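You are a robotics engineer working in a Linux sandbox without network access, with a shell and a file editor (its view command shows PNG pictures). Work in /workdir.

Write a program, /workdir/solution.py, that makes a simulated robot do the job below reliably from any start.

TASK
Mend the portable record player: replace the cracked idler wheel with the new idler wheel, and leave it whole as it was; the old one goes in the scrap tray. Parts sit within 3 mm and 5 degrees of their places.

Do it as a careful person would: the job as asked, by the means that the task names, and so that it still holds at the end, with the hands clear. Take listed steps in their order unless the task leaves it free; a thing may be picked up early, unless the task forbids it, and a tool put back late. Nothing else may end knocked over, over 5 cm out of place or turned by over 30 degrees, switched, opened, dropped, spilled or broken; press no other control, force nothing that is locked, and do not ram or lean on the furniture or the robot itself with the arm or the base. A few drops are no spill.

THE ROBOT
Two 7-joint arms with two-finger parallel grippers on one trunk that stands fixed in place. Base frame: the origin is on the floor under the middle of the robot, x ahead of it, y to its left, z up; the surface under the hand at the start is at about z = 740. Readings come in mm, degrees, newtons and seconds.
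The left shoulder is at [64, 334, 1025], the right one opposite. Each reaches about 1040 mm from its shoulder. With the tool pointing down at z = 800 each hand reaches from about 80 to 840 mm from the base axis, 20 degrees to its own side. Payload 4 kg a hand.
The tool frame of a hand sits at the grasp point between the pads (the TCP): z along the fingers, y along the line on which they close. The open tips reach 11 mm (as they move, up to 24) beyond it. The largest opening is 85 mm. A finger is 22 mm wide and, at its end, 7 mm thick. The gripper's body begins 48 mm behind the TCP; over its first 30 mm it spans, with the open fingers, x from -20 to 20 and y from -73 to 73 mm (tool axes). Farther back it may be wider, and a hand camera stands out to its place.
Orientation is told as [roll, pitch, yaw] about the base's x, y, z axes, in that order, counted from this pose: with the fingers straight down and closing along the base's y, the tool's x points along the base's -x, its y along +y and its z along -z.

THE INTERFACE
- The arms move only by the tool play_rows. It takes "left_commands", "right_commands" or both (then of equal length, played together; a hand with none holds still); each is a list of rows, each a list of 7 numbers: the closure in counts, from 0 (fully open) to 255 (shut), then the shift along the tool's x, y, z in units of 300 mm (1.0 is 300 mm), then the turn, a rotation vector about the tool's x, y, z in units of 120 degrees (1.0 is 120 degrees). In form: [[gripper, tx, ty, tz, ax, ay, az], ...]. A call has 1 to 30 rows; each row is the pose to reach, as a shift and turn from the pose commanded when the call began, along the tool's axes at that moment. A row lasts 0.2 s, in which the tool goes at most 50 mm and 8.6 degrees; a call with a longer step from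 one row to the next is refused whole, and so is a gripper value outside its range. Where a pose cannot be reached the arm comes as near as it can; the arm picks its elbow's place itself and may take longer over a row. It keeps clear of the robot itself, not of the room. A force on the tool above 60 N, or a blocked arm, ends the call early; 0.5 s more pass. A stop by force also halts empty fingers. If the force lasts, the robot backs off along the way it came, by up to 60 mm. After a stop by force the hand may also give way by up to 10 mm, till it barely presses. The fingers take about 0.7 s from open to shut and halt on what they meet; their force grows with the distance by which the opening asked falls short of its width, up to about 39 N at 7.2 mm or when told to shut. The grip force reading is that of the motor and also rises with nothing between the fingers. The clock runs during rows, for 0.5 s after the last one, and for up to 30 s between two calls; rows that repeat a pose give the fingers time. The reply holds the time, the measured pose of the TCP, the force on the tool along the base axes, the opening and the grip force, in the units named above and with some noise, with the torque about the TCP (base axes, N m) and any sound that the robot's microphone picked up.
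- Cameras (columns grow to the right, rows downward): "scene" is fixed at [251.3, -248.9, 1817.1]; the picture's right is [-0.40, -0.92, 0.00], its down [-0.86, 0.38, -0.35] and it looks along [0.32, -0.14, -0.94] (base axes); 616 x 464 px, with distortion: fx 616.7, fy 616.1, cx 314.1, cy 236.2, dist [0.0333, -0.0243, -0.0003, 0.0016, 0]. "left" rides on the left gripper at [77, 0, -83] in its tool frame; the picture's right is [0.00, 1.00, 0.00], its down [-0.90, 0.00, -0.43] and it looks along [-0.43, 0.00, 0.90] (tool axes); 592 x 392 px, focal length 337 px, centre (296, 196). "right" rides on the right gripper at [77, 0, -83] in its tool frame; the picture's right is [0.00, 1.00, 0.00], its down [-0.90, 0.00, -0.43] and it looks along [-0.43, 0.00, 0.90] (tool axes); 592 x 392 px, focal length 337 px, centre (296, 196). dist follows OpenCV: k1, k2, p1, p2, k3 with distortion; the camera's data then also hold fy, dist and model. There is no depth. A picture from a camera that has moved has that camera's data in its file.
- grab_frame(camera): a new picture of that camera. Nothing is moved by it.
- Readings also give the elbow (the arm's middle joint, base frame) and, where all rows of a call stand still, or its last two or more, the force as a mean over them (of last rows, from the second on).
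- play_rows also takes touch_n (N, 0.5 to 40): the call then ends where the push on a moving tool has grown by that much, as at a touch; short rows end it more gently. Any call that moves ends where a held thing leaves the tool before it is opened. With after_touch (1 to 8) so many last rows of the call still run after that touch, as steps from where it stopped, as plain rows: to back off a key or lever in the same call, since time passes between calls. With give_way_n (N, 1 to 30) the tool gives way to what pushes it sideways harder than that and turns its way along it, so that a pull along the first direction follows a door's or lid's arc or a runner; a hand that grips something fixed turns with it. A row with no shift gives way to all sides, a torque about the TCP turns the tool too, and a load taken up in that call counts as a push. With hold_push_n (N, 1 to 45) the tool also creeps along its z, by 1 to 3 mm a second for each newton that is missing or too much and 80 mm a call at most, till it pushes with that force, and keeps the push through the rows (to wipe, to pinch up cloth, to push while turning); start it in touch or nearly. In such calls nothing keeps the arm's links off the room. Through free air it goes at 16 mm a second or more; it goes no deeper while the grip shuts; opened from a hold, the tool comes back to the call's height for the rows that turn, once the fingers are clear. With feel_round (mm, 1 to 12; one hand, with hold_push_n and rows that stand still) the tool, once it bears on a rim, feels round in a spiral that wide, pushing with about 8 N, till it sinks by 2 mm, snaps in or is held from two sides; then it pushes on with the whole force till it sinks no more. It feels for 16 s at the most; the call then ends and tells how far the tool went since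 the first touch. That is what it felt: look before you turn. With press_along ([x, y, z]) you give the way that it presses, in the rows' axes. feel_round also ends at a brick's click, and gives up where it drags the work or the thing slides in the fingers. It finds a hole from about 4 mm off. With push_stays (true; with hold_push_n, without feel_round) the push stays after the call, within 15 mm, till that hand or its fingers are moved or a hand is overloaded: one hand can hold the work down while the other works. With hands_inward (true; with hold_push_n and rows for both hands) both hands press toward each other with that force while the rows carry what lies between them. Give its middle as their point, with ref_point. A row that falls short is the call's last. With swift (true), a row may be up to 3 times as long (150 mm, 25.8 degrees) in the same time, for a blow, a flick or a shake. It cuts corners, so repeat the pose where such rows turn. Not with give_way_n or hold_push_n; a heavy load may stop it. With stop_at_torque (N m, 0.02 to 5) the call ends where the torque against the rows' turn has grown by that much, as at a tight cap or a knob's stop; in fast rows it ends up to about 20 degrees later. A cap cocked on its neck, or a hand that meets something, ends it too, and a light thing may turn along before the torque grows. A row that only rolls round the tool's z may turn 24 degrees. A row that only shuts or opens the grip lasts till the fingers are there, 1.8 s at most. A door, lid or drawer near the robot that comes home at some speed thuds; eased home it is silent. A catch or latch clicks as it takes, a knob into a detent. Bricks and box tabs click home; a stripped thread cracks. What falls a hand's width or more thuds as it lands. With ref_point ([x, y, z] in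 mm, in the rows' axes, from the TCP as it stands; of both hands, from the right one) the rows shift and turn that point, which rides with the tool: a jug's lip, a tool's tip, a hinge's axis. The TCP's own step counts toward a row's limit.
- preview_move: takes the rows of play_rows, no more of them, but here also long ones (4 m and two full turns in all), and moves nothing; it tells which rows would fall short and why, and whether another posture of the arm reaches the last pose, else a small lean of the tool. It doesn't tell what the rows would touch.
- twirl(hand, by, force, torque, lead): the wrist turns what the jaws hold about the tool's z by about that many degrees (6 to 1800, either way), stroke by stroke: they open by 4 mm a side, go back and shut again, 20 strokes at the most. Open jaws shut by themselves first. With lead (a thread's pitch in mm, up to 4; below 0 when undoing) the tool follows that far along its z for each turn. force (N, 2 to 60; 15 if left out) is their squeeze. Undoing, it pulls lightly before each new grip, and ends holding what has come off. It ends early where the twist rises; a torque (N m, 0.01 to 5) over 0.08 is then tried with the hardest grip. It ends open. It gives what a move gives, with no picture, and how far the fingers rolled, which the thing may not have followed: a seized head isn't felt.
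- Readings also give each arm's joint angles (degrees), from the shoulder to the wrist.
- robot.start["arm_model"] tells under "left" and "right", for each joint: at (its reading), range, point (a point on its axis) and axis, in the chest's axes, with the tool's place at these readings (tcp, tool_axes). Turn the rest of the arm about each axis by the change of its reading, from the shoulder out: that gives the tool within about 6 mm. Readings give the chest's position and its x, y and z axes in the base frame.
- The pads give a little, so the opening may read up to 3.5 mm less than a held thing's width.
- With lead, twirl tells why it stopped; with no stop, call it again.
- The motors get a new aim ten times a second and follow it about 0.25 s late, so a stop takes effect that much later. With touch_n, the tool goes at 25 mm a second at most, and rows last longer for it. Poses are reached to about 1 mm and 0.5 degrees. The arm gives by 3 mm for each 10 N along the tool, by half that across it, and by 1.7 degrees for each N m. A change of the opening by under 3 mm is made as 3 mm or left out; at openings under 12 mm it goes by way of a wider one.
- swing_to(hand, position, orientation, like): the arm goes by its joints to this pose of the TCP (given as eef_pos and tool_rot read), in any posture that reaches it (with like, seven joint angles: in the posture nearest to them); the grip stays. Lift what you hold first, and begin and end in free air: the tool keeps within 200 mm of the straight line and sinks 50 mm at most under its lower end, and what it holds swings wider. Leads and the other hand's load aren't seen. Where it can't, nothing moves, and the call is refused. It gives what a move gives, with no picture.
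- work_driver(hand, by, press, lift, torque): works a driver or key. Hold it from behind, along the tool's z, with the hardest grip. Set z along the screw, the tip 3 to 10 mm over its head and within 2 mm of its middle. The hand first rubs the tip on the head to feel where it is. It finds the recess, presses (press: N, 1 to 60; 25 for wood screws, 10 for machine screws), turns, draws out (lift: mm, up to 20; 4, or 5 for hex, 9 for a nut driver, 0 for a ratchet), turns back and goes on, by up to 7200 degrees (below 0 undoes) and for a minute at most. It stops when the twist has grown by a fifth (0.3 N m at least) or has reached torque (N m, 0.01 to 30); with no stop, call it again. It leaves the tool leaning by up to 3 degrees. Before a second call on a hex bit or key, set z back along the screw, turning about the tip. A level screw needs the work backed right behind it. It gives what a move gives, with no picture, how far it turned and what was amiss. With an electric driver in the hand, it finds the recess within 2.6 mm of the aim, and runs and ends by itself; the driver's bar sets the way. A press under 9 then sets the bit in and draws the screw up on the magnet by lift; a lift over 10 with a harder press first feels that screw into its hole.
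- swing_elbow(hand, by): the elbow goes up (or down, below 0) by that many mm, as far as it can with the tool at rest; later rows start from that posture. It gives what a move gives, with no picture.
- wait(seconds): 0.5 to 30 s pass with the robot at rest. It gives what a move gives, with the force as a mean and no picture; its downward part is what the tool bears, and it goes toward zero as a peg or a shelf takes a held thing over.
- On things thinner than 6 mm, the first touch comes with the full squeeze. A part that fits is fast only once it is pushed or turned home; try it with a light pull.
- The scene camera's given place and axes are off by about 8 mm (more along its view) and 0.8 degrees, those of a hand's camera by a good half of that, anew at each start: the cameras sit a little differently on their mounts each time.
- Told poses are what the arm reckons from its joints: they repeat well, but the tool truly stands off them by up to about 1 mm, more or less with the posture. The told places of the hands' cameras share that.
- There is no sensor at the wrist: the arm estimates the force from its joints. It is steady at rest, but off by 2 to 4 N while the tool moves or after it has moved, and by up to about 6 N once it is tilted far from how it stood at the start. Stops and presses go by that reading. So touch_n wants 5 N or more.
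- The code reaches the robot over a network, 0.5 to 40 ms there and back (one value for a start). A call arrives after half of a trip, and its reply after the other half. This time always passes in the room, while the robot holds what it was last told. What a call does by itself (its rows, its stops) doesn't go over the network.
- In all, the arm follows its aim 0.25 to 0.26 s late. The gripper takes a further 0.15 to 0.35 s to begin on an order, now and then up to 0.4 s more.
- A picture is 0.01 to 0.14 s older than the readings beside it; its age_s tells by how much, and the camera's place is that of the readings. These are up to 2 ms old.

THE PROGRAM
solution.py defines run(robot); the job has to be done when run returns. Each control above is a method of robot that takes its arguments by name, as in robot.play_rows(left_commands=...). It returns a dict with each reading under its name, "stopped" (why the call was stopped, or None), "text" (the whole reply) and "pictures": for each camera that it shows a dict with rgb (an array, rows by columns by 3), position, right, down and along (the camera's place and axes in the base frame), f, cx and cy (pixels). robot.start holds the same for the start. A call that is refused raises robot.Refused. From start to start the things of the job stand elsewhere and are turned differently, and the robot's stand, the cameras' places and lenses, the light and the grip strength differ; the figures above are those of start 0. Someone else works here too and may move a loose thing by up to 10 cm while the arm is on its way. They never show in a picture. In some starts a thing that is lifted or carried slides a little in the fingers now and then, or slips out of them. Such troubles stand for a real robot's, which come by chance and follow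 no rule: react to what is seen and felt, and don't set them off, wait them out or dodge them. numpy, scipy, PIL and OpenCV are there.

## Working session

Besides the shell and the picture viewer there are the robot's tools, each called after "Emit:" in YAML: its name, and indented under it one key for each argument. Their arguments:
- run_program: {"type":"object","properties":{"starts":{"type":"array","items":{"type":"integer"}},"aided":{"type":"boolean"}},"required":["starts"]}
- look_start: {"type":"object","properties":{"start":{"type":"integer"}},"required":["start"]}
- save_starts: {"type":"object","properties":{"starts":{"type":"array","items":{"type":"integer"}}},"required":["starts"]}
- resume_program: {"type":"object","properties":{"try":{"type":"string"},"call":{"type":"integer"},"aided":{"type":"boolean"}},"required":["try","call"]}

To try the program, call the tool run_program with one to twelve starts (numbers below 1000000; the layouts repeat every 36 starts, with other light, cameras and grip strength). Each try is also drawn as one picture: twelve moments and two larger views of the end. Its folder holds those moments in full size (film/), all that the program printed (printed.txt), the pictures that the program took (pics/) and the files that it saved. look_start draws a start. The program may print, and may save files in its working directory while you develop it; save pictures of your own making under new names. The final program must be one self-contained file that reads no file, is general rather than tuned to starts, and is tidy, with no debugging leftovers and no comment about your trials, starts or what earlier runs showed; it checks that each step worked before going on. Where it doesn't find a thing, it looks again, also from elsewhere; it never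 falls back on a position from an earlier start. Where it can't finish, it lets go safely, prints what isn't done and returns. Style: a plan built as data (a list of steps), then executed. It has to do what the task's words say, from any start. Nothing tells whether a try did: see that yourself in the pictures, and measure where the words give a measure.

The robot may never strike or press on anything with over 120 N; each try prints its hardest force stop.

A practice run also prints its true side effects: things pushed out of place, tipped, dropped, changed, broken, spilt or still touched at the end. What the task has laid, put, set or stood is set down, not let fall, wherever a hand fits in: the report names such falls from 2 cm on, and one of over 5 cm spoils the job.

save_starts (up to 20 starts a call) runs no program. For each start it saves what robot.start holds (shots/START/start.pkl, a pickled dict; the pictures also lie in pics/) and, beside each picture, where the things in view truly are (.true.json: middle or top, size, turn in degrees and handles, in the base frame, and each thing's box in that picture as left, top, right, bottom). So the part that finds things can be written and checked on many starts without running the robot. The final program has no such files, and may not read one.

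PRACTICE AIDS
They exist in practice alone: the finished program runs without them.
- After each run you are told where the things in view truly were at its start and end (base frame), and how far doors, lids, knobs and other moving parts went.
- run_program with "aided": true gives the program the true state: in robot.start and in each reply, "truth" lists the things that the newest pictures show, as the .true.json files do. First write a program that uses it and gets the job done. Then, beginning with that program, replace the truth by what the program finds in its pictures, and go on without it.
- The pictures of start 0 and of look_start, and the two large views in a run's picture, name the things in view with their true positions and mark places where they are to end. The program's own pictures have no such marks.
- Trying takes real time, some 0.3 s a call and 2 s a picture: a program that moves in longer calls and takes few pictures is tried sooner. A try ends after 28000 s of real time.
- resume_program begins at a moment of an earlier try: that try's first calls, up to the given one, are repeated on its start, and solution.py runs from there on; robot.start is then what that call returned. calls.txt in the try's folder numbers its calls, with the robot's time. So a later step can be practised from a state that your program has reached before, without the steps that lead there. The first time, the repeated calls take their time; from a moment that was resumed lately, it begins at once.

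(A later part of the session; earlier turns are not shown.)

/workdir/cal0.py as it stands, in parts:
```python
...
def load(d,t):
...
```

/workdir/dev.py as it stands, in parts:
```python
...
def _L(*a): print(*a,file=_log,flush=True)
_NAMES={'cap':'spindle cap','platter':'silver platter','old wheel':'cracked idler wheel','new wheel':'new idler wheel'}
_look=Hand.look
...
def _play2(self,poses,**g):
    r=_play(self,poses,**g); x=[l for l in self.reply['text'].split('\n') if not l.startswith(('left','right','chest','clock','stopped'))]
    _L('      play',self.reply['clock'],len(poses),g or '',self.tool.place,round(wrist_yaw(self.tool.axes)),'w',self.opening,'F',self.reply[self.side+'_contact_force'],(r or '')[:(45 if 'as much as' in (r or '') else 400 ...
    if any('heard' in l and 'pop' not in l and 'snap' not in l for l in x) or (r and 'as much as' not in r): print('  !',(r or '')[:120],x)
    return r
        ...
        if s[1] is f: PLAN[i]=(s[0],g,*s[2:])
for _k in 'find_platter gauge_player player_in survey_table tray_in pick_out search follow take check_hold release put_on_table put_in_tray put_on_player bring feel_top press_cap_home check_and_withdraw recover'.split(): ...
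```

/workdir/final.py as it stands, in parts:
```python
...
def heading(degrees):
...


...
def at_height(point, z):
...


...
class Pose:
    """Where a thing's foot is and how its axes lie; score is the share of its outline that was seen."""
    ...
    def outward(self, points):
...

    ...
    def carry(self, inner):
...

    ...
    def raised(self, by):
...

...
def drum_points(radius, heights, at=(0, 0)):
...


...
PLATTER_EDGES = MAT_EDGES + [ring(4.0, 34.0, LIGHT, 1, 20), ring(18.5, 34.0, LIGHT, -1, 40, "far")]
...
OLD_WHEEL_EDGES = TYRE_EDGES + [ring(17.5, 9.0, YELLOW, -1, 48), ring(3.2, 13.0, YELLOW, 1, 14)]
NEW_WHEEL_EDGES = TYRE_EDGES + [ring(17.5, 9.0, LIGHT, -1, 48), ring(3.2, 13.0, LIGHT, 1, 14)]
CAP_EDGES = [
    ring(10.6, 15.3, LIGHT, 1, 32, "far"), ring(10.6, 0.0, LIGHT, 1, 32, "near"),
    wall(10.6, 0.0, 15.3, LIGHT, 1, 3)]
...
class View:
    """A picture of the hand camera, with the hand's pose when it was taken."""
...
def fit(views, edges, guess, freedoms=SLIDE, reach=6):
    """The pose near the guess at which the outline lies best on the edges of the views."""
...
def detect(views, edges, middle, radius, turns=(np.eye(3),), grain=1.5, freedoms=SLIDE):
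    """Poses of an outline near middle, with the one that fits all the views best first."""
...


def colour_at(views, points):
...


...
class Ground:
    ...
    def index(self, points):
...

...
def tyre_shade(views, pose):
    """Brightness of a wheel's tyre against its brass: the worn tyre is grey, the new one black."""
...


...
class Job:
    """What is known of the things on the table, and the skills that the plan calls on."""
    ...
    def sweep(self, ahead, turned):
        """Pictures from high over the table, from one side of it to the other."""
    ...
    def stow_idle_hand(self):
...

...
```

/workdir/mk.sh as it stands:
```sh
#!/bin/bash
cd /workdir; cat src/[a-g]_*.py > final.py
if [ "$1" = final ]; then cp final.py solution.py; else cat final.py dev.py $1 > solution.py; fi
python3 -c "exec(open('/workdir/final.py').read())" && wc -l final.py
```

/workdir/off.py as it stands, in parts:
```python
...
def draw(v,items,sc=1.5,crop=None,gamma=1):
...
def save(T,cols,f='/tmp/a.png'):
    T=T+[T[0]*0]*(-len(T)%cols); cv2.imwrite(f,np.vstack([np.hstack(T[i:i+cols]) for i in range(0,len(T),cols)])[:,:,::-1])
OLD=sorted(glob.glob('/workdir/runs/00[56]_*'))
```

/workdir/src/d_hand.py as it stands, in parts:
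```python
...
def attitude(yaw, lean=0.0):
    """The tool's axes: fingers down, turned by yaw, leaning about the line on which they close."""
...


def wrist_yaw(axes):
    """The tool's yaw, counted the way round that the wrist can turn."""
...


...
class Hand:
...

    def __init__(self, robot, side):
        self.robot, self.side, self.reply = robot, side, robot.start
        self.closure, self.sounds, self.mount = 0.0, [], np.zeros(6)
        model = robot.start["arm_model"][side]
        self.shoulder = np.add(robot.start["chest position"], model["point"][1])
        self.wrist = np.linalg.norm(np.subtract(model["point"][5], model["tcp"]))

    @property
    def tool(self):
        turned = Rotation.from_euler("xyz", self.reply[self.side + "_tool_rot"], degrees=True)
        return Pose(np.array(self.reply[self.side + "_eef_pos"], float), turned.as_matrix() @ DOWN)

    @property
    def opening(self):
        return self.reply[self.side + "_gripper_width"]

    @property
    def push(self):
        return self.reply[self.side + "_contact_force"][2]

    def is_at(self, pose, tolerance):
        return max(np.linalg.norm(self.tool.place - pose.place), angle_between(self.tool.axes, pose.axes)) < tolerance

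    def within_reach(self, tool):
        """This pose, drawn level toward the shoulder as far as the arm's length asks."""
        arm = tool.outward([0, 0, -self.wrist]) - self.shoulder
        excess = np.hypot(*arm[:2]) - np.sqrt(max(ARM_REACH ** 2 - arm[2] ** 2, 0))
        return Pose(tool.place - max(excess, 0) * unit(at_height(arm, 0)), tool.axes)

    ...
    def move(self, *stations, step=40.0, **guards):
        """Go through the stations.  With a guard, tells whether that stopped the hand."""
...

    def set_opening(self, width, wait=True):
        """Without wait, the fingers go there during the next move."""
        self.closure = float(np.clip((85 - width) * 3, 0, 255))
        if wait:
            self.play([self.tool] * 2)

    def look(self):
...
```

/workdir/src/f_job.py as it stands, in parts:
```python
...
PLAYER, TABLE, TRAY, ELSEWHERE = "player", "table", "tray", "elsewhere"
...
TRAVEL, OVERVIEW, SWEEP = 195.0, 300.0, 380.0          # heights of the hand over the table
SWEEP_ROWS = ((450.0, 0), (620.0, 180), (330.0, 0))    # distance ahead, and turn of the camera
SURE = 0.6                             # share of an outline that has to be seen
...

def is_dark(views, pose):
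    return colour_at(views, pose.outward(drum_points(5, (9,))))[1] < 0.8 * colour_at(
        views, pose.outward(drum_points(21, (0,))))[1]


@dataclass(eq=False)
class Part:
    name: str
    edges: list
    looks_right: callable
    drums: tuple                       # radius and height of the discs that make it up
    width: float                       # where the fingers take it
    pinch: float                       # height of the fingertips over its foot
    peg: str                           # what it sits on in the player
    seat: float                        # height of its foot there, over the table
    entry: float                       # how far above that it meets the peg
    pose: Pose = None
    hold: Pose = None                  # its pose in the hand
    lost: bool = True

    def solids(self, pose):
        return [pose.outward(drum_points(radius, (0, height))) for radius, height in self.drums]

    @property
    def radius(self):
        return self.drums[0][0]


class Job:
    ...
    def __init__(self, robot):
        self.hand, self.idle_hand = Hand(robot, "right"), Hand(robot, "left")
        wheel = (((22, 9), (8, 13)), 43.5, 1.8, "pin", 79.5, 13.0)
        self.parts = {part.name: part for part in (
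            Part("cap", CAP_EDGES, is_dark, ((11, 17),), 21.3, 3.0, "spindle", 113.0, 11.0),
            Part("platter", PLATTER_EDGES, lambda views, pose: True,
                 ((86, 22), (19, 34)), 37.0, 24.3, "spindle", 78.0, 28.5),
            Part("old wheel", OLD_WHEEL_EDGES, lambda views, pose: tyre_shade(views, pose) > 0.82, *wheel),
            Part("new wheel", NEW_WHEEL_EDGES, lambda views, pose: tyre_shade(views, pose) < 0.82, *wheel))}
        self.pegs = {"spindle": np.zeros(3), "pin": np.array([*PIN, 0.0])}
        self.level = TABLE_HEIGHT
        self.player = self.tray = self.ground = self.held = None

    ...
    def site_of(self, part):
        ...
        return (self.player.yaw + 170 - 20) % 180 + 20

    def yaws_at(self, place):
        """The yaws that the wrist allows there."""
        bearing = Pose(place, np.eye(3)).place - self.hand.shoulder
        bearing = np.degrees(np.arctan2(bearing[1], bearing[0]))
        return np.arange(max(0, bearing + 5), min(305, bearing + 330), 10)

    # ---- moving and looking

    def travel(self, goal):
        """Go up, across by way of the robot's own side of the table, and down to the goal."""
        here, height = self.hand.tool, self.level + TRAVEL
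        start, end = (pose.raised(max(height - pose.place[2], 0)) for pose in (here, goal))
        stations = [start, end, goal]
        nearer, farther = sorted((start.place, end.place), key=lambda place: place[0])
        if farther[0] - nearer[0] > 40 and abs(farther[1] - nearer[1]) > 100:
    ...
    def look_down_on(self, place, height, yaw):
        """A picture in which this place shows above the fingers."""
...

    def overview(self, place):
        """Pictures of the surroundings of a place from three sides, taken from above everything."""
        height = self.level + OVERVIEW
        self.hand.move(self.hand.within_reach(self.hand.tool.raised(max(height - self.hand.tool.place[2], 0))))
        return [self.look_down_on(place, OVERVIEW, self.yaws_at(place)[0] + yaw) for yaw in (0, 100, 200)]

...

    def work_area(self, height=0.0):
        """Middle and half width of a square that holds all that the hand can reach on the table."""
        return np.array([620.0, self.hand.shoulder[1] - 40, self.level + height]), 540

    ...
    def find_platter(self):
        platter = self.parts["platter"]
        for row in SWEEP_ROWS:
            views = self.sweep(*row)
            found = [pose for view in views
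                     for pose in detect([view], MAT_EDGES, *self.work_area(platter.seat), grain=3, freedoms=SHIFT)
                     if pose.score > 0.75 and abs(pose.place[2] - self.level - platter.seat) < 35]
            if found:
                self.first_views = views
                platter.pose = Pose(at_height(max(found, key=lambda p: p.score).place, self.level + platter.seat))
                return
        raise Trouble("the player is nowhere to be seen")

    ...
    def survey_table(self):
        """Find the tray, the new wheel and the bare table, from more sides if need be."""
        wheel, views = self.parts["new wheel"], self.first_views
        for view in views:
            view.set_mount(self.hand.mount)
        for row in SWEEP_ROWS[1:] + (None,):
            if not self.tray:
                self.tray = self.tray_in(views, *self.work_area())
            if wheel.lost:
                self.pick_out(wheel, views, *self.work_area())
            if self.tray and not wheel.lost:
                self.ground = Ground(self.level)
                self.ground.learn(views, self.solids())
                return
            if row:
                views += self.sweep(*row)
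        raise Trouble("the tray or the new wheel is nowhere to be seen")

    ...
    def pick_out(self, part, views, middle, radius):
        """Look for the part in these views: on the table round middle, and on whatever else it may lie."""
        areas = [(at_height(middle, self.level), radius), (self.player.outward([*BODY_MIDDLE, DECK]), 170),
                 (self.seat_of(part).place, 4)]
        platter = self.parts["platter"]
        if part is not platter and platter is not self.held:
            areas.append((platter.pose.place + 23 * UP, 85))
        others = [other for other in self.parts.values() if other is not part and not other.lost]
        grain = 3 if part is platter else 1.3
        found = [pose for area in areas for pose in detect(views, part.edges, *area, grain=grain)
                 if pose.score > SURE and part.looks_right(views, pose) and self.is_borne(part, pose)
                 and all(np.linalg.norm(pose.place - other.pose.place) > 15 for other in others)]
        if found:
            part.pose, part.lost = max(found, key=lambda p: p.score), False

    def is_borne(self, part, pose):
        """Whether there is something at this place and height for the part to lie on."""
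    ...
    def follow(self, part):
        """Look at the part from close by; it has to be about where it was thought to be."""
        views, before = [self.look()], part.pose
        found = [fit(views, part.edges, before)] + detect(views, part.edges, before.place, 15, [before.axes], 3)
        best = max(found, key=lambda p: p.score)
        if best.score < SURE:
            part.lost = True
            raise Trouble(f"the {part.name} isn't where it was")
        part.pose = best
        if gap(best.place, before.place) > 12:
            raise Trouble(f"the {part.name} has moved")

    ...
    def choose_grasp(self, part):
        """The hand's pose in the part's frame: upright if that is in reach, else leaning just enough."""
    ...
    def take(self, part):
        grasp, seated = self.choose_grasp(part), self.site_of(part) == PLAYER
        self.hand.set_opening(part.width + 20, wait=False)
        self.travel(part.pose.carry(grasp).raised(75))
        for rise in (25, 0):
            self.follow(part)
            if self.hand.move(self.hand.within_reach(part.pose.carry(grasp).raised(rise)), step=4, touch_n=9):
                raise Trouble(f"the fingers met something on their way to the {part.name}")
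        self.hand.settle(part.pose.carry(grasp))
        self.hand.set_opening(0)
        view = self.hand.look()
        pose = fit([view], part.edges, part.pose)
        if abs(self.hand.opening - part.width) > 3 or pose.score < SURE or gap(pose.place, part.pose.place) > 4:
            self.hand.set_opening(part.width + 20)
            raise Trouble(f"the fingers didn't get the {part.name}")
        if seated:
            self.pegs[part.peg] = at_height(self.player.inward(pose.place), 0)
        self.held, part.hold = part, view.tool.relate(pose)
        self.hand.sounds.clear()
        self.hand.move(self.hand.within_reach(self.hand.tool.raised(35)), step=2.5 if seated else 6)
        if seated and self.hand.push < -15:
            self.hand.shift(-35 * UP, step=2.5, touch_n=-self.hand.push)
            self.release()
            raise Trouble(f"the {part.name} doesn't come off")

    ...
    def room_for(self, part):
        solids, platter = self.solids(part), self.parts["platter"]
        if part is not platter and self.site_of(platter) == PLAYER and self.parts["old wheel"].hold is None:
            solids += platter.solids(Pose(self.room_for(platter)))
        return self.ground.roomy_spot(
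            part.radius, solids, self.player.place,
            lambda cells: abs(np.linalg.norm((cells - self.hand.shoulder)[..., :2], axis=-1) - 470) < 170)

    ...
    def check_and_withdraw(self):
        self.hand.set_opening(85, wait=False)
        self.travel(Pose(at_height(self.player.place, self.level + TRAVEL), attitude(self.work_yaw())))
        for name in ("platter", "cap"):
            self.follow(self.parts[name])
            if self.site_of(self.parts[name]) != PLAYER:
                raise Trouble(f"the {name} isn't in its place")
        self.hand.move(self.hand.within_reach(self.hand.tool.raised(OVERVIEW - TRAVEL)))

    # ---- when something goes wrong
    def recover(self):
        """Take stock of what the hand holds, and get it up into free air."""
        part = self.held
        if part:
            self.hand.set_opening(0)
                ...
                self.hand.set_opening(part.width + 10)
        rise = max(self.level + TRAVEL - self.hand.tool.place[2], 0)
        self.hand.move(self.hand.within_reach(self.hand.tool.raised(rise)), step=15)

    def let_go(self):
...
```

```bash
cd /workdir; cat >> off.py <<'E'
def X(d,n,mount=None):
    P=pickle.load(open(f'{d}/x_{n:03d}.pkl','rb'))
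    v=View(P,Pose(P['tcp'],P['R']),P['width'],P['mount'] if mount is None else mount); v.raw=P['rgb']; v.P=P
    v.truth={x['name']:x for x in (P['truth'] or [])}; return v
E
cat > show.py <<'E'
from off import *
d=glob.glob('/workdir/runs/'+sys.argv[1])[0]; sc=float(sys.argv[2]); cols=int(sys.argv[3]); T=[]
E={'cap':CAP_EDGES,'platter':PLATTER_EDGES,'old wheel':OLD_WHEEL_EDGES,'new wheel':NEW_WHEEL_EDGES}
for n in sys.argv[4:]:
    v=X(d,int(n)); it=[]; h=v.P['held']
    for k,(p,a) in (v.P['parts'] or {}).items():
        if h and h[0]==k: it.append((E[k],v.tool.carry(Pose(h[1],h[2]))))
        else: it.append((E[k],Pose(p,a)))
    v.clear[:]=1; im=draw(v,it,sc,gamma=.8); cv2.putText(im,n,(5,20),0,.7,(0,0,255),2); T.append(im)
save(T,cols)
E
python3 show.py 009_start14 0.85 3 0 1 2 3 11 12 13 15 16
```

```text
(no output)
```

View /tmp/a.png

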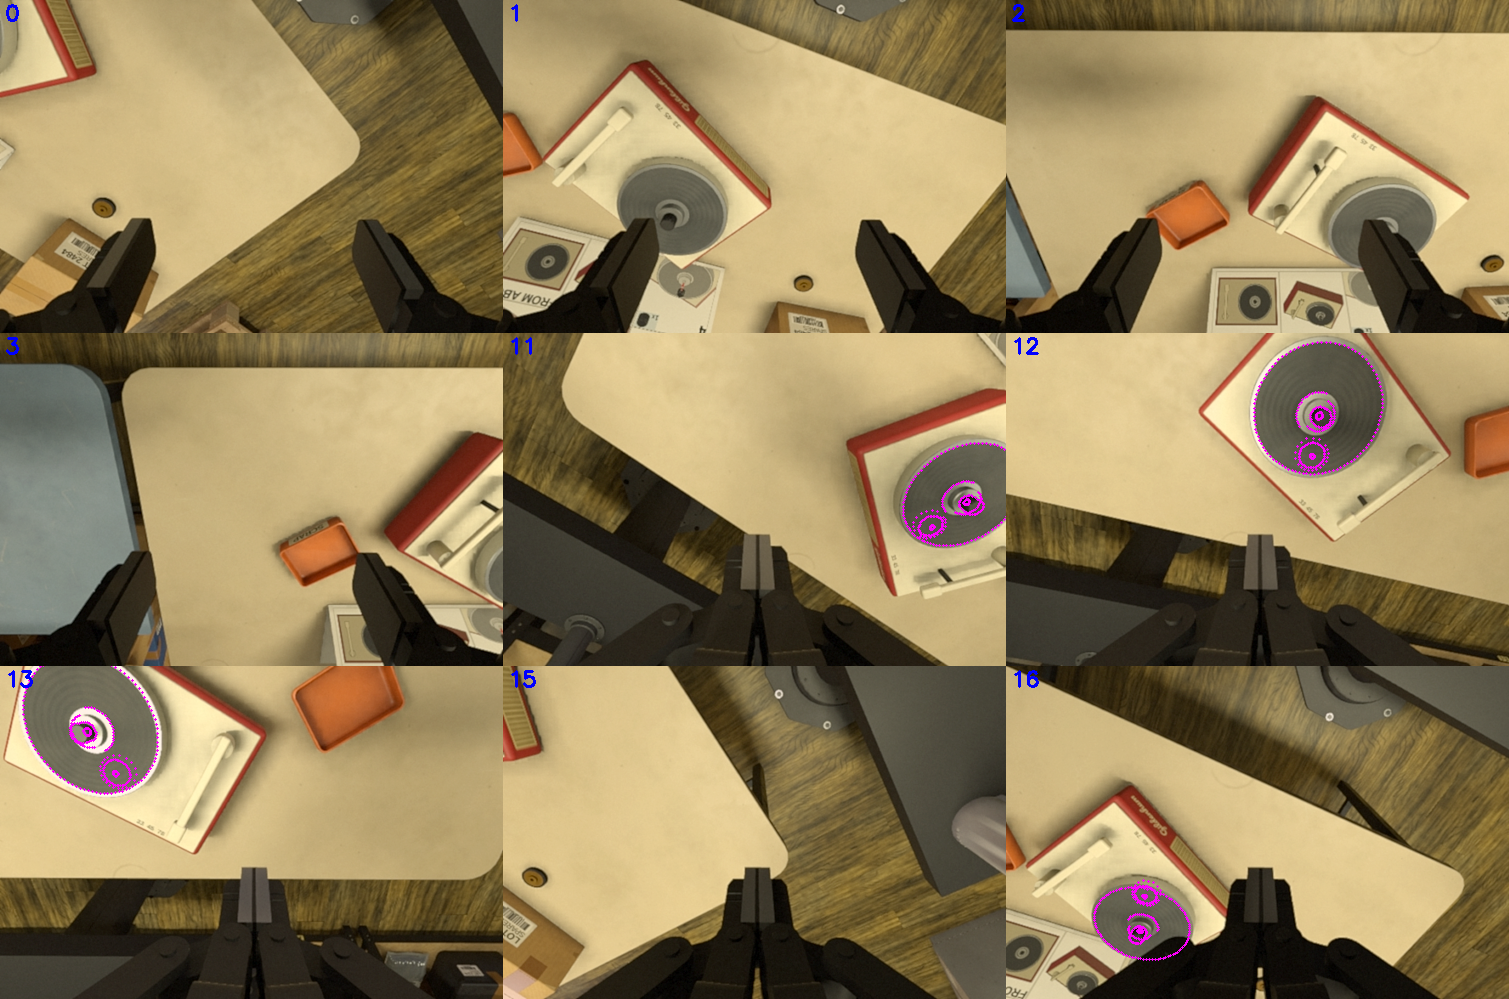

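```bash
cd /workdir; cat > t8.py <<'E'
from off import *
d='runs/009_start14'; m=X(d,11).P['mount']; vs=[X(d,n,m) for n in range(4)]
for p in detect(vs,NEW_WHEEL_EDGES,np.array([620,-375,740.]),540,grain=1.3)[:6]: print(p.place,round(p.score,2),tyre_shade(vs,p))
for v in vs[:3]:
    for E in (NEW_WHEEL_EDGES,OLD_WHEEL_EDGES):
        p=fit([v],E,Pose(np.array([820,-2,740.]))); print(p.place,p.score,tyre_shade([v],p),colour_at([v],p.outward(drum_points(13,(9,)))))
E
python3 t8.py
```

```text
[817.14  -2.24 740.  ] 0.74 0.8115131
[ 885.22 -252.32  740.  ] 0.55 0.8062284
[951.7  36.6 740. ] 0.44 0.8340268
[ 847.31 -193.54  740.  ] 0.37 0.78756887
[ 981.45 -357.    740.  ] 0.36 0.8281955
[915.44  18.6  740.  ] 0.32 0.80942804
[818.28  -1.2  740.  ] 0.90625 0.6088036 [105.21  71.51  16.02]
[818.97  -0.7  740.  ] 0.9841269841269841 0.6677262 [106.19  71.51  15.99]
[816.43  -2.78 740.  ] 0.8414634146341463 0.91114867 [113.94  78.86  23.96]
[816.95  -2.62 740.  ] 1.0 0.9038761 [114.44  79.49  23.98]
[815.32  -4.22 740.  ] 0.6818181818181818 0.7768028 [106.24  71.05  17.4 ]
[815.85  -4.31 740.  ] 0.9545454545454546 0.8134323 [106.87  71.05  18.06]
```

```bash
cd /workdir; python3 - <<'E'
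s=open('dev.py').read()
s=s.replace("""'F',self.reply[self.side+'_contact_force'],""","""'F',self.reply[self.side+'_contact_force'],'J',np.rint(self.reply[self.side+'_joint angles']).astype(int),""")
s=s.replace("""    if any('heard'""","""    if not r and not self.is_at(poses[-1],6): _L('  SHORT',poses[-1].place,[l for l in self.reply['text'].split('\\n') if ':' not in l[:24] or 'short' in l])
    if any('heard'""")
open('dev.py','w').write(s)
E
cat > e5.py <<'E'
def run(robot):
    job=Job(robot); job.stow_idle_hand()
    try: job.sweep(450,0)
    except Trouble: print(job.hand.reply['text'][-900:])
    rows=[[0,0,-100/300,0,0,0,0]]
    print(robot.preview_move(right_commands=rows)['text'][-700:])
    r=robot.swing_elbow(hand='right',by=200); print(r['text'][-600:])
E
./mk.sh e5.py
```

```text
1096 final.py
```

Emit:
run_program:
  starts: [4]
  aided: true

```text
start 4: the program ran to its end; ended at 22 s after 12 calls; force stops 0; side effects: none; picture: runs/010_start4/film.png
truly, at the start (base frame, mm): portable record player middle [599.0, -421.0, 801.0], turned -40.0 degrees; new idler wheel middle [596.0, -75.0, 746.0], turned 31.0 degrees; silver platter middle [571.0, -391.0, 835.0], turned -40.0 degrees; spindle cap middle [572.0, -391.0, 861.0], turned -40.0 degrees; idler scrap top [600.0, -771.0, 744.0], turned -117.0 degrees
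truly, at the end (base frame, mm): portable record player middle [599.0, -421.0, 801.0], turned -40.0 degrees; new idler wheel middle [596.0, -75.0, 746.0], turned 31.0 degrees; silver platter middle [571.0, -391.0, 835.0], turned -40.0 degrees; spindle cap middle [572.0, -391.0, 861.0], turned -40.0 degrees; idler scrap top [600.0, -771.0, 744.0], turned -117.0 degrees; scrap tray middle [600.0, -771.0, 755.0], turned -117.0 degrees
 [403.6, 423.9, 1149.8]
left_tool_rot: [0.0, 0.0, 0.0]
left_contact_force: [-2.1, 0.2, 0.7]
left_ft_torque: [-0.02, -0.21, -0.01]
left_gripper_width: 85.1
left_gripper_force: 0.0
left_joint angles: [-70.8, 18.8, -78.1, 79.8, 18.5, 95.9, 175.3]
left_elbow: [93.0, 455.9, 1425.2]
right_eef_pos: [450.3, -577.6, 1120.9]
right_tool_rot: [-0.4, -0.2, -0.1]
right_contact_force: [-0.1, 1.6, 0.9]
right_ft_torque: [-0.3, -0.11, 0.04]
right_gripper_width: 85.1
right_gripper_force: 0.0
right_joint angles: [-175.3, -43.0, -86.0, 66.3, -46.3, 109.2, -108.8]
right_elbow: [349.9, -294.9, 1327.9]
right hand out of reach, approached as far as the arm can: row 1 (row 1: joint 1 at its end (1 is at the shoulder); short by 36.0 mm and 0.0 degrees)
right joints allow a turn about the tool's z of: [70.0, -280.0]
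chest position: [-0.1, -0.1, 1024.9]
chest axes: [[1.0, 0.0, 0.0], [0.0, 1.0, 0.0], [0.0, 0.0, 1.0]]
right hand would fall short: row 1 (row 1: joint 1 at its end (1 is at the shoulder); short by 99.0 mm and 0.0 degrees; another posture of the arm reaches the last pose)
.1
left_gripper_force: 0.0
left_joint angles: [-70.9, 18.8, -78.1, 79.8, 18.5, 95.9, 175.3]
left_elbow: [93.0, 455.9, 1425.2]
right_eef_pos: [450.4, -577.7, 1121.2]
right_tool_rot: [-0.4, -0.2, -0.1]
right_contact_force: [-0.3, 2.1, 1.3]
right_ft_torque: [-0.45, -0.14, 0.05]
right_gripper_width: 85.1
right_gripper_force: 0.0
right_joint angles: [-175.4, -41.3, -89.2, 66.2, -44.0, 107.7, -110.4]
right_elbow: [341.0, -295.9, 1336.9]
right hand out of reach, approached as far as the arm can: row 1
chest position: [-0.1, -0.1, 1024.9]
chest axes: [[1.0, 0.0, 0.0], [0.0, 1.0, 0.0], [0.0, 0.0, 1.0]]
```

```bash
cd /workdir; cat runs/010_start4/log.txt; python3 - <<'E'
import pickle,numpy as np
for s in range(26):
    S=pickle.load(open(f'/workdir/shots/{s}/start.pkl','rb'))
    print(s,S['right_eef_pos'],np.rint(S['right_joint angles']).astype(int),S['right_tool_rot'],S['left_eef_pos'],np.rint(S['left_joint angles']).astype(int))
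E
```

```text
      play 4.9 15  [ 403.5  424.1 1149.9] 0 w 85.1 F [-3.0, 0.0, 0.7] J [-71  19 -78  80  18  96 175]  
      play 6.2 4  [ 340.  -521.5 1120.3] 0 w 85.1 F [0.2, -0.5, 0.1] J [ -16    3   20   90   -1   87 -144]  
      play 12.7 22  [ 450.7   19.4 1119.1] 47 w 85.1 F [1.3, 1.4, 0.4] J [-114  -42 -109   51  -42  108 -148]  
      look 0 [ 450.7   19.4 1119.1] 
      play 15.4 11  [ 449.7 -240.2 1120.2] 19 w 85.1 F [-0.5, -0.3, 0.7] J [-120  -30  -94   78  -30   98 -141]  
      look 1 [ 449.7 -240.2 1120.2] 
      play 18.2 11  [ 449.5 -499.7 1120.6] 0 w 85.1 F [0.2, 0.7, 1.2] J [-162  -31 -100   74  -31   99 -125]  
      look 2 [ 449.5 -499.7 1120.6] 
      play 20.1 11  [ 450.9 -576.6 1120.5] 0 w 85.1 F [-0.1, 2.3, 1.9] J [-175  -44  -84   66  -48  111 -108]  
  SHORT [ 450. -760. 1120.] ['right hand out of reach, approached as far as the arm can: row 4 (row 4: joint 1 at its end (1 is at the shoulder); short by 35.0 mm and 0.0 degrees)', "right joints allow a turn about the tool's z of: [70.0, -290.0]"]
      play 20.8 5  [ 450.3 -577.6 1120.9] 0 w 85.1 F [-0.1, 1.6, 0.9] J [-175  -43  -86   66  -46  109 -109]  
  SHORT [ 450. -760. 1120.] ['right hand out of reach, approached as far as the arm can: row 1 (row 1: joint 1 at its end (1 is at the shoulder); short by 36.0 mm and 0.0 degrees)', "right joints allow a turn about the tool's z of: [70.0, -280.0]"]
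0 [368.8, -507.4, 1137.9] [  -3    6   31   84   -3   91 -146] [0.0, 0.0, 0.0] [456.6, -60.2, 1154.9] [ 45  38   3  31  -2 110 136]
1 [393.1, -444.9, 1133.1] [  49   15   89   87  -16   93 -140] [0.2, -0.3, 0.1] [538.4, -75.0, 1025.1] [ 37  49 -12  36   9  95 136]
2 [256.3, -381.6, 1098.5] [ -82  -23  -39  108  -14   90 -135] [0.0, 0.0, 0.1] [458.2, -37.8, 1154.6] [ 44  35   3  37  -2 108 138]
3 [363.6, -497.6, 1151.6] [  -5    4   27   83   -2   93 -148] [0.0, 0.1, 0.0] [458.8, -25.8, 1154.5] [ 40  34  -4  40   3 106 137]
4 [340.2, -522.1, 1050.1] [ -16    5   20  101   -2   74 -143] [0.0, 0.0, 0.0] [457.0, -50.5, 1154.7] [ 43  37  -3  34   2 109 136]
5 [482.6, -577.2, 1049.1] [ -10   27   34   74  -14   83 -137] [0.0, 0.0, 0.0] [543.3, -3.0, 1066.9] [ 28  42 -18  43  12  97 140]
6 [425.3, -460.5, 1069.5] [  19   13   50   91  -10   80 -148] [0.0, 0.0, 0.0] [451.3, -88.3, 1058.3] [ 46  38  -2  50   1  92 132]
7 [452.6, -601.0, 1057.0] [ -15   25   31   76  -13   83 -134] [0.0, 0.0, 0.0] [543.4, -11.6, 1066.2] [ 32  42 -10  41   7  97 142]
8 [450.9, -436.5, 1075.9] [  27   17   58   88  -15   83 -148] [-0.2, -0.1, 0.1] [542.2, 28.5, 1086.0] [ 27  38 -13  45   8  97 144]
9 [298.9, -453.2, 1108.4] [ -53   -6  -22  100   -2   86 -149] [0.0, 0.1, 0.0] [451.5, -86.6, 1069.7] [ 47  38   0  48   0  94 133]
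10 [442.6, -608.1, 1068.8] [ -20   23   26   75  -10   84 -135] [0.1, 0.0, 0.0] [455.3, -66.0, 1100.2] [ 49  36  11  46  -6  98 138]
11 [402.6, -480.2, 1089.3] [  11   10   42   90   -6   83 -148] [0.1, 0.0, 0.0] [368.8, -74.7, 1154.4] [ 52  29   0  48   0 103 128]
12 [472.5, -487.6, 1070.2] [  13   22   52   82  -18   84 -142] [0.0, 0.1, 0.0] [543.2, 2.8, 1071.8] [ 31  40  -8  43   5  96 144]
13 [443.0, -567.1, 1058.5] [ -12   20   30   81  -10   81 -139] [0.0, 0.0, 0.0] [452.1, -83.5, 1072.4] [ 47  38   1  48  -1  94 134]
14 [422.7, -462.8, 1138.0] [  24   13   59   80  -11   93 -147] [0.0, 0.0, 0.0] [459.7, 9.7, 1143.5] [ 39  29   0  50   0 101 142]
15 [373.3, -546.5, 1147.1] [  -3   10   40   79   -6   93 -138] [0.0, 0.0, 0.0] [456.6, -56.6, 1155.3] [ 45  38   2  32  -1 110 136]
16 [473.2, -497.9, 1059.0] [  10   23   50   82  -17   83 -141] [0.0, 0.1, 0.1] [538.0, -75.7, 1025.3] [ 37  49 -12  36   9  96 136]
17 [358.4, -514.9, 1112.9] [  -8    5   26   90   -2   86 -145] [0.0, -0.1, 0.0] [455.1, -63.9, 1070.0] [ 28  41 -43  51  27  96 120]
18 [390.9, -448.6, 1154.9] [  -2    5   20   82   -2   94 -158] [0.0, 0.0, 0.1] [459.3, -14.6, 1154.7] [ 36  33 -12  42   7 106 136]
19 [427.7, -458.0, 1096.0] [  24   14   56   87  -12   85 -147] [0.0, 0.0, 0.0] [451.7, -86.4, 1058.0] [ 46  38  -1  50   1  92 133]
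20 [392.4, -541.4, 1139.0] [  -3   12   39   78   -8   92 -139] [0.0, 0.0, 0.0] [451.4, -87.0, 1080.1] [ 47  38   1  46   0  96 134]
21 [436.8, -450.3, 1101.1] [  26   15   59   85  -13   87 -147] [0.0, 0.0, 0.0] [459.3, -22.9, 1154.1] [ 41  33   0  41   0 106 139]
22 [423.3, -522.8, 1131.7] [   4   15   45   77  -11   92 -141] [0.0, 0.0, 0.0] [459.1, -24.3, 1154.7] [ 40  34  -5  40   3 106 137]
23 [378.5, -500.0, 1127.4] [  -1    6   32   86   -3   89 -148] [0.0, 0.0, -0.1] [459.7, -7.3, 1143.4] [ 41  31   2  47  -1 102 141]
24 [319.2, -491.0, 1088.9] [ -31   -1    1  100    0   81 -148] [0.0, -0.1, 0.0] [457.2, -50.1, 1153.9] [ 43  37  -3  34   2 109 136]
25 [295.1, -456.4, 1054.0] [ -44   -5  -14  110   -1   75 -150] [0.0, -0.1, 0.0] [458.5, -33.4, 1154.6] [ 43  35   3  38  -2 107 139]
```

```bash
cd /workdir; python3 - <<'E'
def rep(f,*pairs):
    s=open(f).read()
    for a,b in zip(pairs[::2],pairs[1::2]):
        assert s.count(a)==1,(f,a,s.count(a))
        s=s.replace(a,b)
    open(f,'w').write(s)
open('ed.py','w').write('''def rep(f,*pairs):
    f='/workdir/'+f; s=open(f).read()
    for a,b in zip(pairs[::2],pairs[1::2]):
        assert s.count(a)==1,(f,a,s.count(a))
        s=s.replace(a,b)
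    open(f,'w').write(s)
def cut(f,a,b,new):
    f='/workdir/'+f; s=open(f).read(); assert s.count(a)==1,(a,s.count(a)); i=s.index(a); j=s.index(b,i)
    open(f,'w').write(s[:i]+new+s[j:])
''')
from ed import *
rep('src/d_hand.py','''    def is_at(''','''    @property
    def is_twisted(self):
        """Whether the shoulder is near a place where it locks or comes to its end."""
        swivel, lift = self.reply[self.side + "_joint angles"][:2]
        return lift < 8 or abs(swivel) > 120

    def bearing(self, place):
        return np.degrees(np.arctan2(place[1] - self.shoulder[1], place[0] - self.shoulder[0]))

    def yaws_at(self, place):
        """The yaws that the wrist allows there."""
        return np.arange(max(0, self.bearing(place) + 15), min(305, self.bearing(place) + 330), 10)

    def is_at(''','''    def set_opening(''','''    def swing(self, place, yaw):
        """Go by the joints to this place, into an easy posture with the elbow up."""
        like = [self.bearing(place) + 20, 25, 30, 75, -10, 90, yaw - self.bearing(place) - 170]
        self.reply = self.robot.swing_to(hand=self.side, position=[float(x) for x in place],
                                         orientation=[0, 0, float(yaw)], like=[float(x) for x in like])

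    def set_opening(''')
cut('src/f_job.py','    def yaws_at(','    # ---- moving','')
s=open('src/f_job.py').read().replace('self.yaws_at','self.hand.yaws_at'); open('src/f_job.py','w').write(s)
cut('src/f_job.py','SWEEP_ROWS = (','SURE =','''SWEEPS = (                             # x, y and yaw of the hand for pictures of the whole table
    ((480, -700, 0), (510, -430, 15), (540, -200, 35), (480, -80, 200), (520, -450, 175)),
    ((520, -620, 90), (600, -330, 90), (540, -60, 270), (600, -330, 270), (480, -700, 200)))
''')
cut('src/f_job.py','    def overview(','    def work_area','''    def rise_to(self, height, step=40):
        rise = max(self.level + height - self.hand.tool.place[2], 0)
        self.hand.move(self.hand.within_reach(self.hand.tool.raised(rise)), step=step)

    def untwist(self):
        if self.hand.is_twisted:
            self.rise_to(SWEEP)
            self.hand.swing(at_height(self.hand.shoulder + 500 * heading(-25), self.level + SWEEP),
                            np.clip(wrist_yaw(self.hand.tool.axes), 10, 290))

    def overview(self, place):
        """Pictures of the surroundings of a place from three sides, taken from above everything."""
        self.rise_to(OVERVIEW)
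        return [self.look_down_on(place, OVERVIEW, self.hand.yaws_at(place)[0] + yaw) for yaw in (10, 110, 210)]

    def sweep(self, stations):
        self.untwist()
        self.rise_to(SWEEP)
        views = []
        for x, y, yaw in stations:
            self.hand.move(self.hand.within_reach(Pose(np.array([x, y, self.level + SWEEP]), attitude(yaw))))
            views.append(self.look())
        return views

''')
rep('src/f_job.py','''        for row in SWEEP_ROWS:
            views = self.sweep(*row)
''','''        for stations in SWEEPS:
            views = self.sweep(stations)
''','for row in SWEEP_ROWS[1:] + (None,):','for stations in SWEEPS[1:] + (None,):','''            if row:
                views += self.sweep(*row)''','''            if stations:
                views += self.sweep(stations)''','''        for row in SWEEP_ROWS:
            if part.lost:
                self.pick_out(part, self.sweep(*row),''','''        for stations in SWEEPS:
            if part.lost:
                self.pick_out(part, self.sweep(stations),''',
'''        self.hand.move(self.hand.within_reach(self.hand.tool.raised(OVERVIEW - TRAVEL)))
''','''        self.rise_to(OVERVIEW)
''','''        rise = max(self.level + TRAVEL - self.hand.tool.place[2], 0)
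        self.hand.move(self.hand.within_reach(self.hand.tool.raised(rise)), step=15)
''','''        self.rise_to(TRAVEL, step=15)
        self.untwist()
''','axis=-1) - 470) < 170)','axis=-1) - 510) < 130)',
'''    edges: list
    looks_right: callable
''','''    outlines: tuple                    # the first is for close views; the others help to find it
''','''    @property
    def radius(self):''','''    @property
    def edges(self):
        return self.outlines[0]

    @property
    def radius(self):''',
'''        found = [pose for area in areas for pose in detect(views, part.edges, *area, grain=grain)
                 if pose.score > SURE and part.looks_right(views, pose) and self.is_borne(part, pose)
''','''        found = [pose for area in areas for edges in part.outlines for pose in detect(views, edges, *area, grain=grain)
                 if pose.score > SURE and self.is_borne(part, pose)
''','''        if best.score < SURE:
            part.lost = True
''','''        if best.score < SURE or not part.looks_right(views, best):
            part.lost = True
''','''        grasp, seated = self.choose_grasp(part), self.site_of(part) == PLAYER
''','''        self.untwist()
        grasp, seated = self.choose_grasp(part), self.site_of(part) == PLAYER
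''','''    drums: tuple ''','''    looks_right: callable              # given close views and its pose
    drums: tuple ''')
cut('src/f_job.py','            Part("cap"','        self.pegs =','''            Part("cap", (CAP_EDGES,), lambda views, pose: True, ((11, 17),), 21.3, 3.0, "spindle", 113.0, 11.0),
            Part("platter", (PLATTER_EDGES,), lambda views, pose: True,
                 ((86, 22), (19, 34)), 37.0, 24.3, "spindle", 78.0, 28.5),
            Part("old wheel", (OLD_WHEEL_EDGES,), lambda views, pose: tyre_shade(views, pose) > 0.55, *wheel),
            Part("new wheel", (NEW_WHEEL_EDGES, OLD_WHEEL_EDGES),
                 lambda views, pose: tyre_shade(views, pose) < 0.65, *wheel))}
''')
cut('src/f_job.py','def is_dark','@dataclass','')
rep('dev.py',"for _k in '","for _k in 'untwist ")
E
./mk.sh
```

```text
1119 final.py
```

Emit:
run_program:
  starts: [4,14,2]
  aided: true

```text
start 4: the program ran to its end; ended at 187 s after 142 calls; force stops 0; side effects: none; picture: runs/011_start4/film.png
truly, at the start (base frame, mm): portable record player middle [599.0, -421.0, 801.0], turned -40.0 degrees; new idler wheel middle [596.0, -75.0, 746.0], turned 31.0 degrees; silver platter middle [571.0, -391.0, 835.0], turned -40.0 degrees; spindle cap middle [572.0, -391.0, 861.0], turned -40.0 degrees; idler scrap top [600.0, -771.0, 744.0], turned -117.0 degrees
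truly, at the end (base frame, mm): portable record player middle [599.0, -421.0, 801.0], turned -40.0 degrees; new idler wheel middle [596.0, -75.0, 746.0], turned 31.0 degrees; silver platter middle [571.0, -391.0, 835.0], turned -40.0 degrees; spindle cap middle [572.0, -391.0, 861.0], turned -40.0 degrees; idler scrap top [600.0, -771.0, 744.0], turned -117.0 degrees; leaflet middle [947.0, -403.0, 873.0], turned -92.0 degrees; scrap tray middle [600.0, -771.0, 755.0], turned -117.0 degrees
gauge the player: the platter shows too badly to check the camera on it
gauge the player: the views of the platter disagree
gauge the player: the platter shows too badly to check the camera on it
gauge the player: the platter shows too badly to check the camera on it
gauge the player: the platter shows too badly to check the camera on it
gauge the player: the views of the platter disagree
gauge the player: the platter shows too badly to check the camera on it
gauge the player: the platter shows too badly to check the camera on it
Not done: gauge the player; find the tray and the new wheel; pull the cap off and lay it aside; lift the platter off and lay it aside; put the old wheel in the scrap tray; fit the new wheel; put the platter back; put the cap back; press the cap home; check the player and withdraw

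start 14: the program ran to its end; ended at 214 s after 135 calls; force stops 0; side effects: none; picture: runs/011_start14/film.png
truly, at the start (base frame, mm): portable record player middle [634.0, -337.0, 801.0], turned -121.0 degrees; new idler wheel middle [820.0, -2.0, 746.0], turned -2.0 degrees; silver platter middle [659.0, -305.0, 835.0], turned -121.0 degrees; spindle cap middle [659.0, -305.0, 861.0], turned -121.0 degrees; idler scrap top [694.0, -633.0, 744.0], turned -58.0 degrees
truly, at the end (base frame, mm): portable record player middle [634.0, -337.0, 801.0], turned -121.0 degrees; new idler wheel middle [820.0, -2.0, 746.0], turned -2.0 degrees; silver platter middle [659.0, -305.0, 835.0], turned -121.0 degrees; spindle cap middle [659.0, -305.0, 861.0], turned -121.0 degrees; idler scrap top [694.0, -633.0, 744.0], turned -58.0 degrees; leaflet middle [933.0, -387.0, 873.0], turned -89.0 degrees; scrap tray middle [694.0, -633.0, 755.0], turned -58.0 degrees
pull the cap off and lay it aside: the fingers didn't get the cap
pull the cap off and lay it aside: the fingers didn't get the cap
pull the cap off and lay it aside: the fingers didn't get the cap
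pull the cap off and lay it aside: the fingers didn't get the cap
pull the cap off and lay it aside: the fingers didn't get the cap
pull the cap off and lay it aside: the fingers didn't get the cap
pull the cap off and lay it aside: the fingers didn't get the cap
pull the cap off and lay it aside: the fingers didn't get the cap
Not done: pull the cap off and lay it aside; lift the platter off and lay it aside; put the old wheel in the scrap tray; fit the new wheel; put the platter back; put the cap back; press the cap home; check the player and withdraw

start 2: the program ran to its end; ended at 347 s after 191 calls; force stops 0; side effects: none; picture: runs/011_start2/film.png
truly, at the start (base frame, mm): portable record player middle [570.0, -453.0, 801.0], turned -105.0 degrees; new idler wheel middle [679.0, -187.0, 746.0], turned -116.0 degrees; silver platter middle [586.0, -416.0, 835.0], turned -105.0 degrees; spindle cap middle [586.0, -416.0, 861.0], turned -105.0 degrees; idler scrap top [573.0, -797.0, 744.0], turned -104.0 degrees
truly, at the end (base frame, mm): portable record player middle [570.0, -453.0, 801.0], turned -105.0 degrees; new idler wheel middle [537.0, -444.0, 825.0], turned -119.0 degrees; silver platter middle [585.0, -415.0, 835.0], turned -105.0 degrees; spindle cap middle [586.0, -416.0, 861.0], turned -108.0 degrees; cracked idler wheel middle [572.0, -799.0, 750.0], turned -150.0 degrees; idler scrap top [573.0, -798.0, 744.0], turned -104.0 degrees; leaflet middle [901.0, -453.0, 873.0], turned -90.0 degrees
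pull the cap off and lay it aside: the fingers didn't get the cap
  slid old wheel [-0.1 -0.8  0.7] 0.4
The player is mended and whole; the old wheel is in the scrap tray.
```

```bash
cd /workdir; grep -A14 -m1 "> take" runs/011_start14/log.txt | cut -c1-170;  head -34 runs/011_start4/log.txt | cut -c1-150; python3 show.py 011_start4 0.8 3 0 1 2 5 6 7 8 10 11; cp /tmp/a.png /tmp/b.png; python3 show.py 011_start14 1.3 2 12 13 14 15
```

```text
  > take cap
  > untwist
      play 88.3 6  [ 658.3 -304.1  953.3] 49 w 42.0 F [-0.1, 1.0, 1.2] J [  20   47   42   59  -29   82 -116]  
  > follow cap
      look 12 [ 658.3 -304.1  953.3] 
     cap [ 658.6 -304.1  852.9] 0.95  [659.0, -305.0, 861.0]
      play 91.6 13 {'touch_n': 9} [ 658.3 -303.8  903.7] 50 w 42.0 F [-0.1, -1.4, -0.6] J [  20   50   40   64  -30   76 -114]  
  > follow cap
      look 13 [ 658.3 -303.8  903.7] 
     cap [ 658.9 -303.9  852.9] 0.71  [659.0, -305.0, 861.0]
      play 93.4 6 {'touch_n': 9} [ 659.3 -304.1  880.8] 49 w 42.0 F [0.1, -0.9, -0.2] J [  20   51   40   66  -31   73 -114]  
      play 94.5 3  [ 659.2 -304.4  879.6] 50 w 42.0 F [0.7, -0.6, -0.2] J [  20   51   40   66  -31   73 -113]  
      play 95.6 3  [ 658.2 -303.6  879.7] 49 w 42.0 F [-0.7, 0.4, 0.7] J [  21   51   40   66  -31   73 -113]  
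      play 96.7 3  [ 659.7 -303.4  879.4] 50 w 42.0 F [-0.3, -0.8, 0.0] J [  20   51   40   66  -31   73 -113]  
      play 97.8 3  [ 659.2 -304.4  880.5] 49 w 42.0 F [1.1, -1.2, 0.1] J [  20   51   40   66  -31   73 -114]  
      play 4.9 15  [ 403.5  424.1 1149.9] 0 w 85.1 F [-3.0, 0.0, 0.7] J [-71  19 -78  80  18  96 175]  
  > find_platter
  > untwist
      play 6.2 4  [ 340.  -521.5 1120.3] 0 w 85.1 F [0.2, -0.5, 0.1] J [ -16    3   20   90   -1   87 -144]  
      play 9.4 3  [ 511.6 -546.5 1120.2] 10 w 85.1 F [1.0, 2.3, 0.5] J [ -10   28   30   59  -14   97 -135]  
      play 11.1 6  [ 480.8 -700.8 1120.6] 0 w 85.1 F [0.9, 0.8, -0.6] J [ -30   38   32   41  -19  104 -129]  
      look 0 [ 480.8 -700.8 1120.6] 
      play 13.4 9  [ 509.1 -429.5 1120.1] 15 w 85.1 F [0.3, 0.1, 0.8] J [   5   21   28   69  -10   92 -144]  
      look 1 [ 509.1 -429.5 1120.1] 
      play 15.6 8  [ 538.6 -199.5 1119.3] 35 w 85.1 F [-0.5, 0.1, 0.8] J [  26   26   19   60   -8   95 -154]  
      look 2 [ 538.6 -199.5 1119.3] 
      play 20.9 24  [ 480.1  -80.5 1120.9] 200 w 85.1 F [-1.0, -0.5, -1.6] J [ 22  26 -15  61   6  94 -15]  
      look 3 [ 480.1  -80.5 1120.9] 
      play 23.8 12  [ 519.  -450.7 1118.5] 175 w 85.1 F [0.8, 0.1, 0.9] J [-17  23  -3  65   1  93   9]  
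      look 4 [ 519.  -450.7 1118.5] 
  > gauge_player
      play 33.3 23  [ 572.7 -388.8  986.4] 16 w 85.1 F [0.1, -0.7, 0.2] J [  11   32   30   77  -16   75 -145]  
      play 34.6 4  [ 574.6 -386.4  980.2] 10 w 85.1 F [-2.8, -0.4, 1.6] J [  11   33   31   77  -17   74 -150]  
      look 5 [ 574.6 -386.4  980.2] 
      play 35.9 4  [ 574.9 -386.9  908. ] 10 w 85.1 F [0.1, 0.7, 0.4] J [  11   37   30   84  -20   64 -148]  
      look 6 [ 574.9 -386.9  908. ] 
      play 38.1 8  [ 615.8 -346.8  932.4] 54 w 85.1 F [0.8, -0.5, -0.2] J [   8   39   18   73  -11   70 -116]  
      look 7 [ 615.8 -346.8  932.4] 
      play 40.4 9  [ 574.4 -386.8  980.5] 100 w 85.1 F [-0.2, -1.3, 0.2] J [ -2  31   8  77  -4  72 -71]  
      look 8 [ 574.4 -386.8  980.5] 
      play 41.8 4  [ 574.6 -386.2  907.8] 100 w 85.1 F [-0.3, -0.5, -2.1] J [ -2  35   8  84  -5  62 -70]  
      look 9 [ 574.6 -386.2  907.8] 
      play 43.9 8  [ 535.5 -346.5  933.5] 144 w 85.1 F [1.1, -0.5, 0.3] J [ -4  28  -4  91   2  61 -36]  
      look 10 [ 535.5 -346.5  933.5] 
      play 46.2 9  [ 574.2 -386.4  939.2] 190 w 85.1 F [-0.6, -0.2, 0.0] J [-16  34 -15  80   9  66   9]  
      look 11 [ 574.2 -386.4  939.2] 
  X gauge_player the platter shows too badly to check the camera on it
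  > recover
      play 47.7 3  [ 574.2 -386.4  939.3] 189 w 85.1 F [-0.7, -0.2, 0.0] J [-16  34 -15  80   9  66   8]  
```

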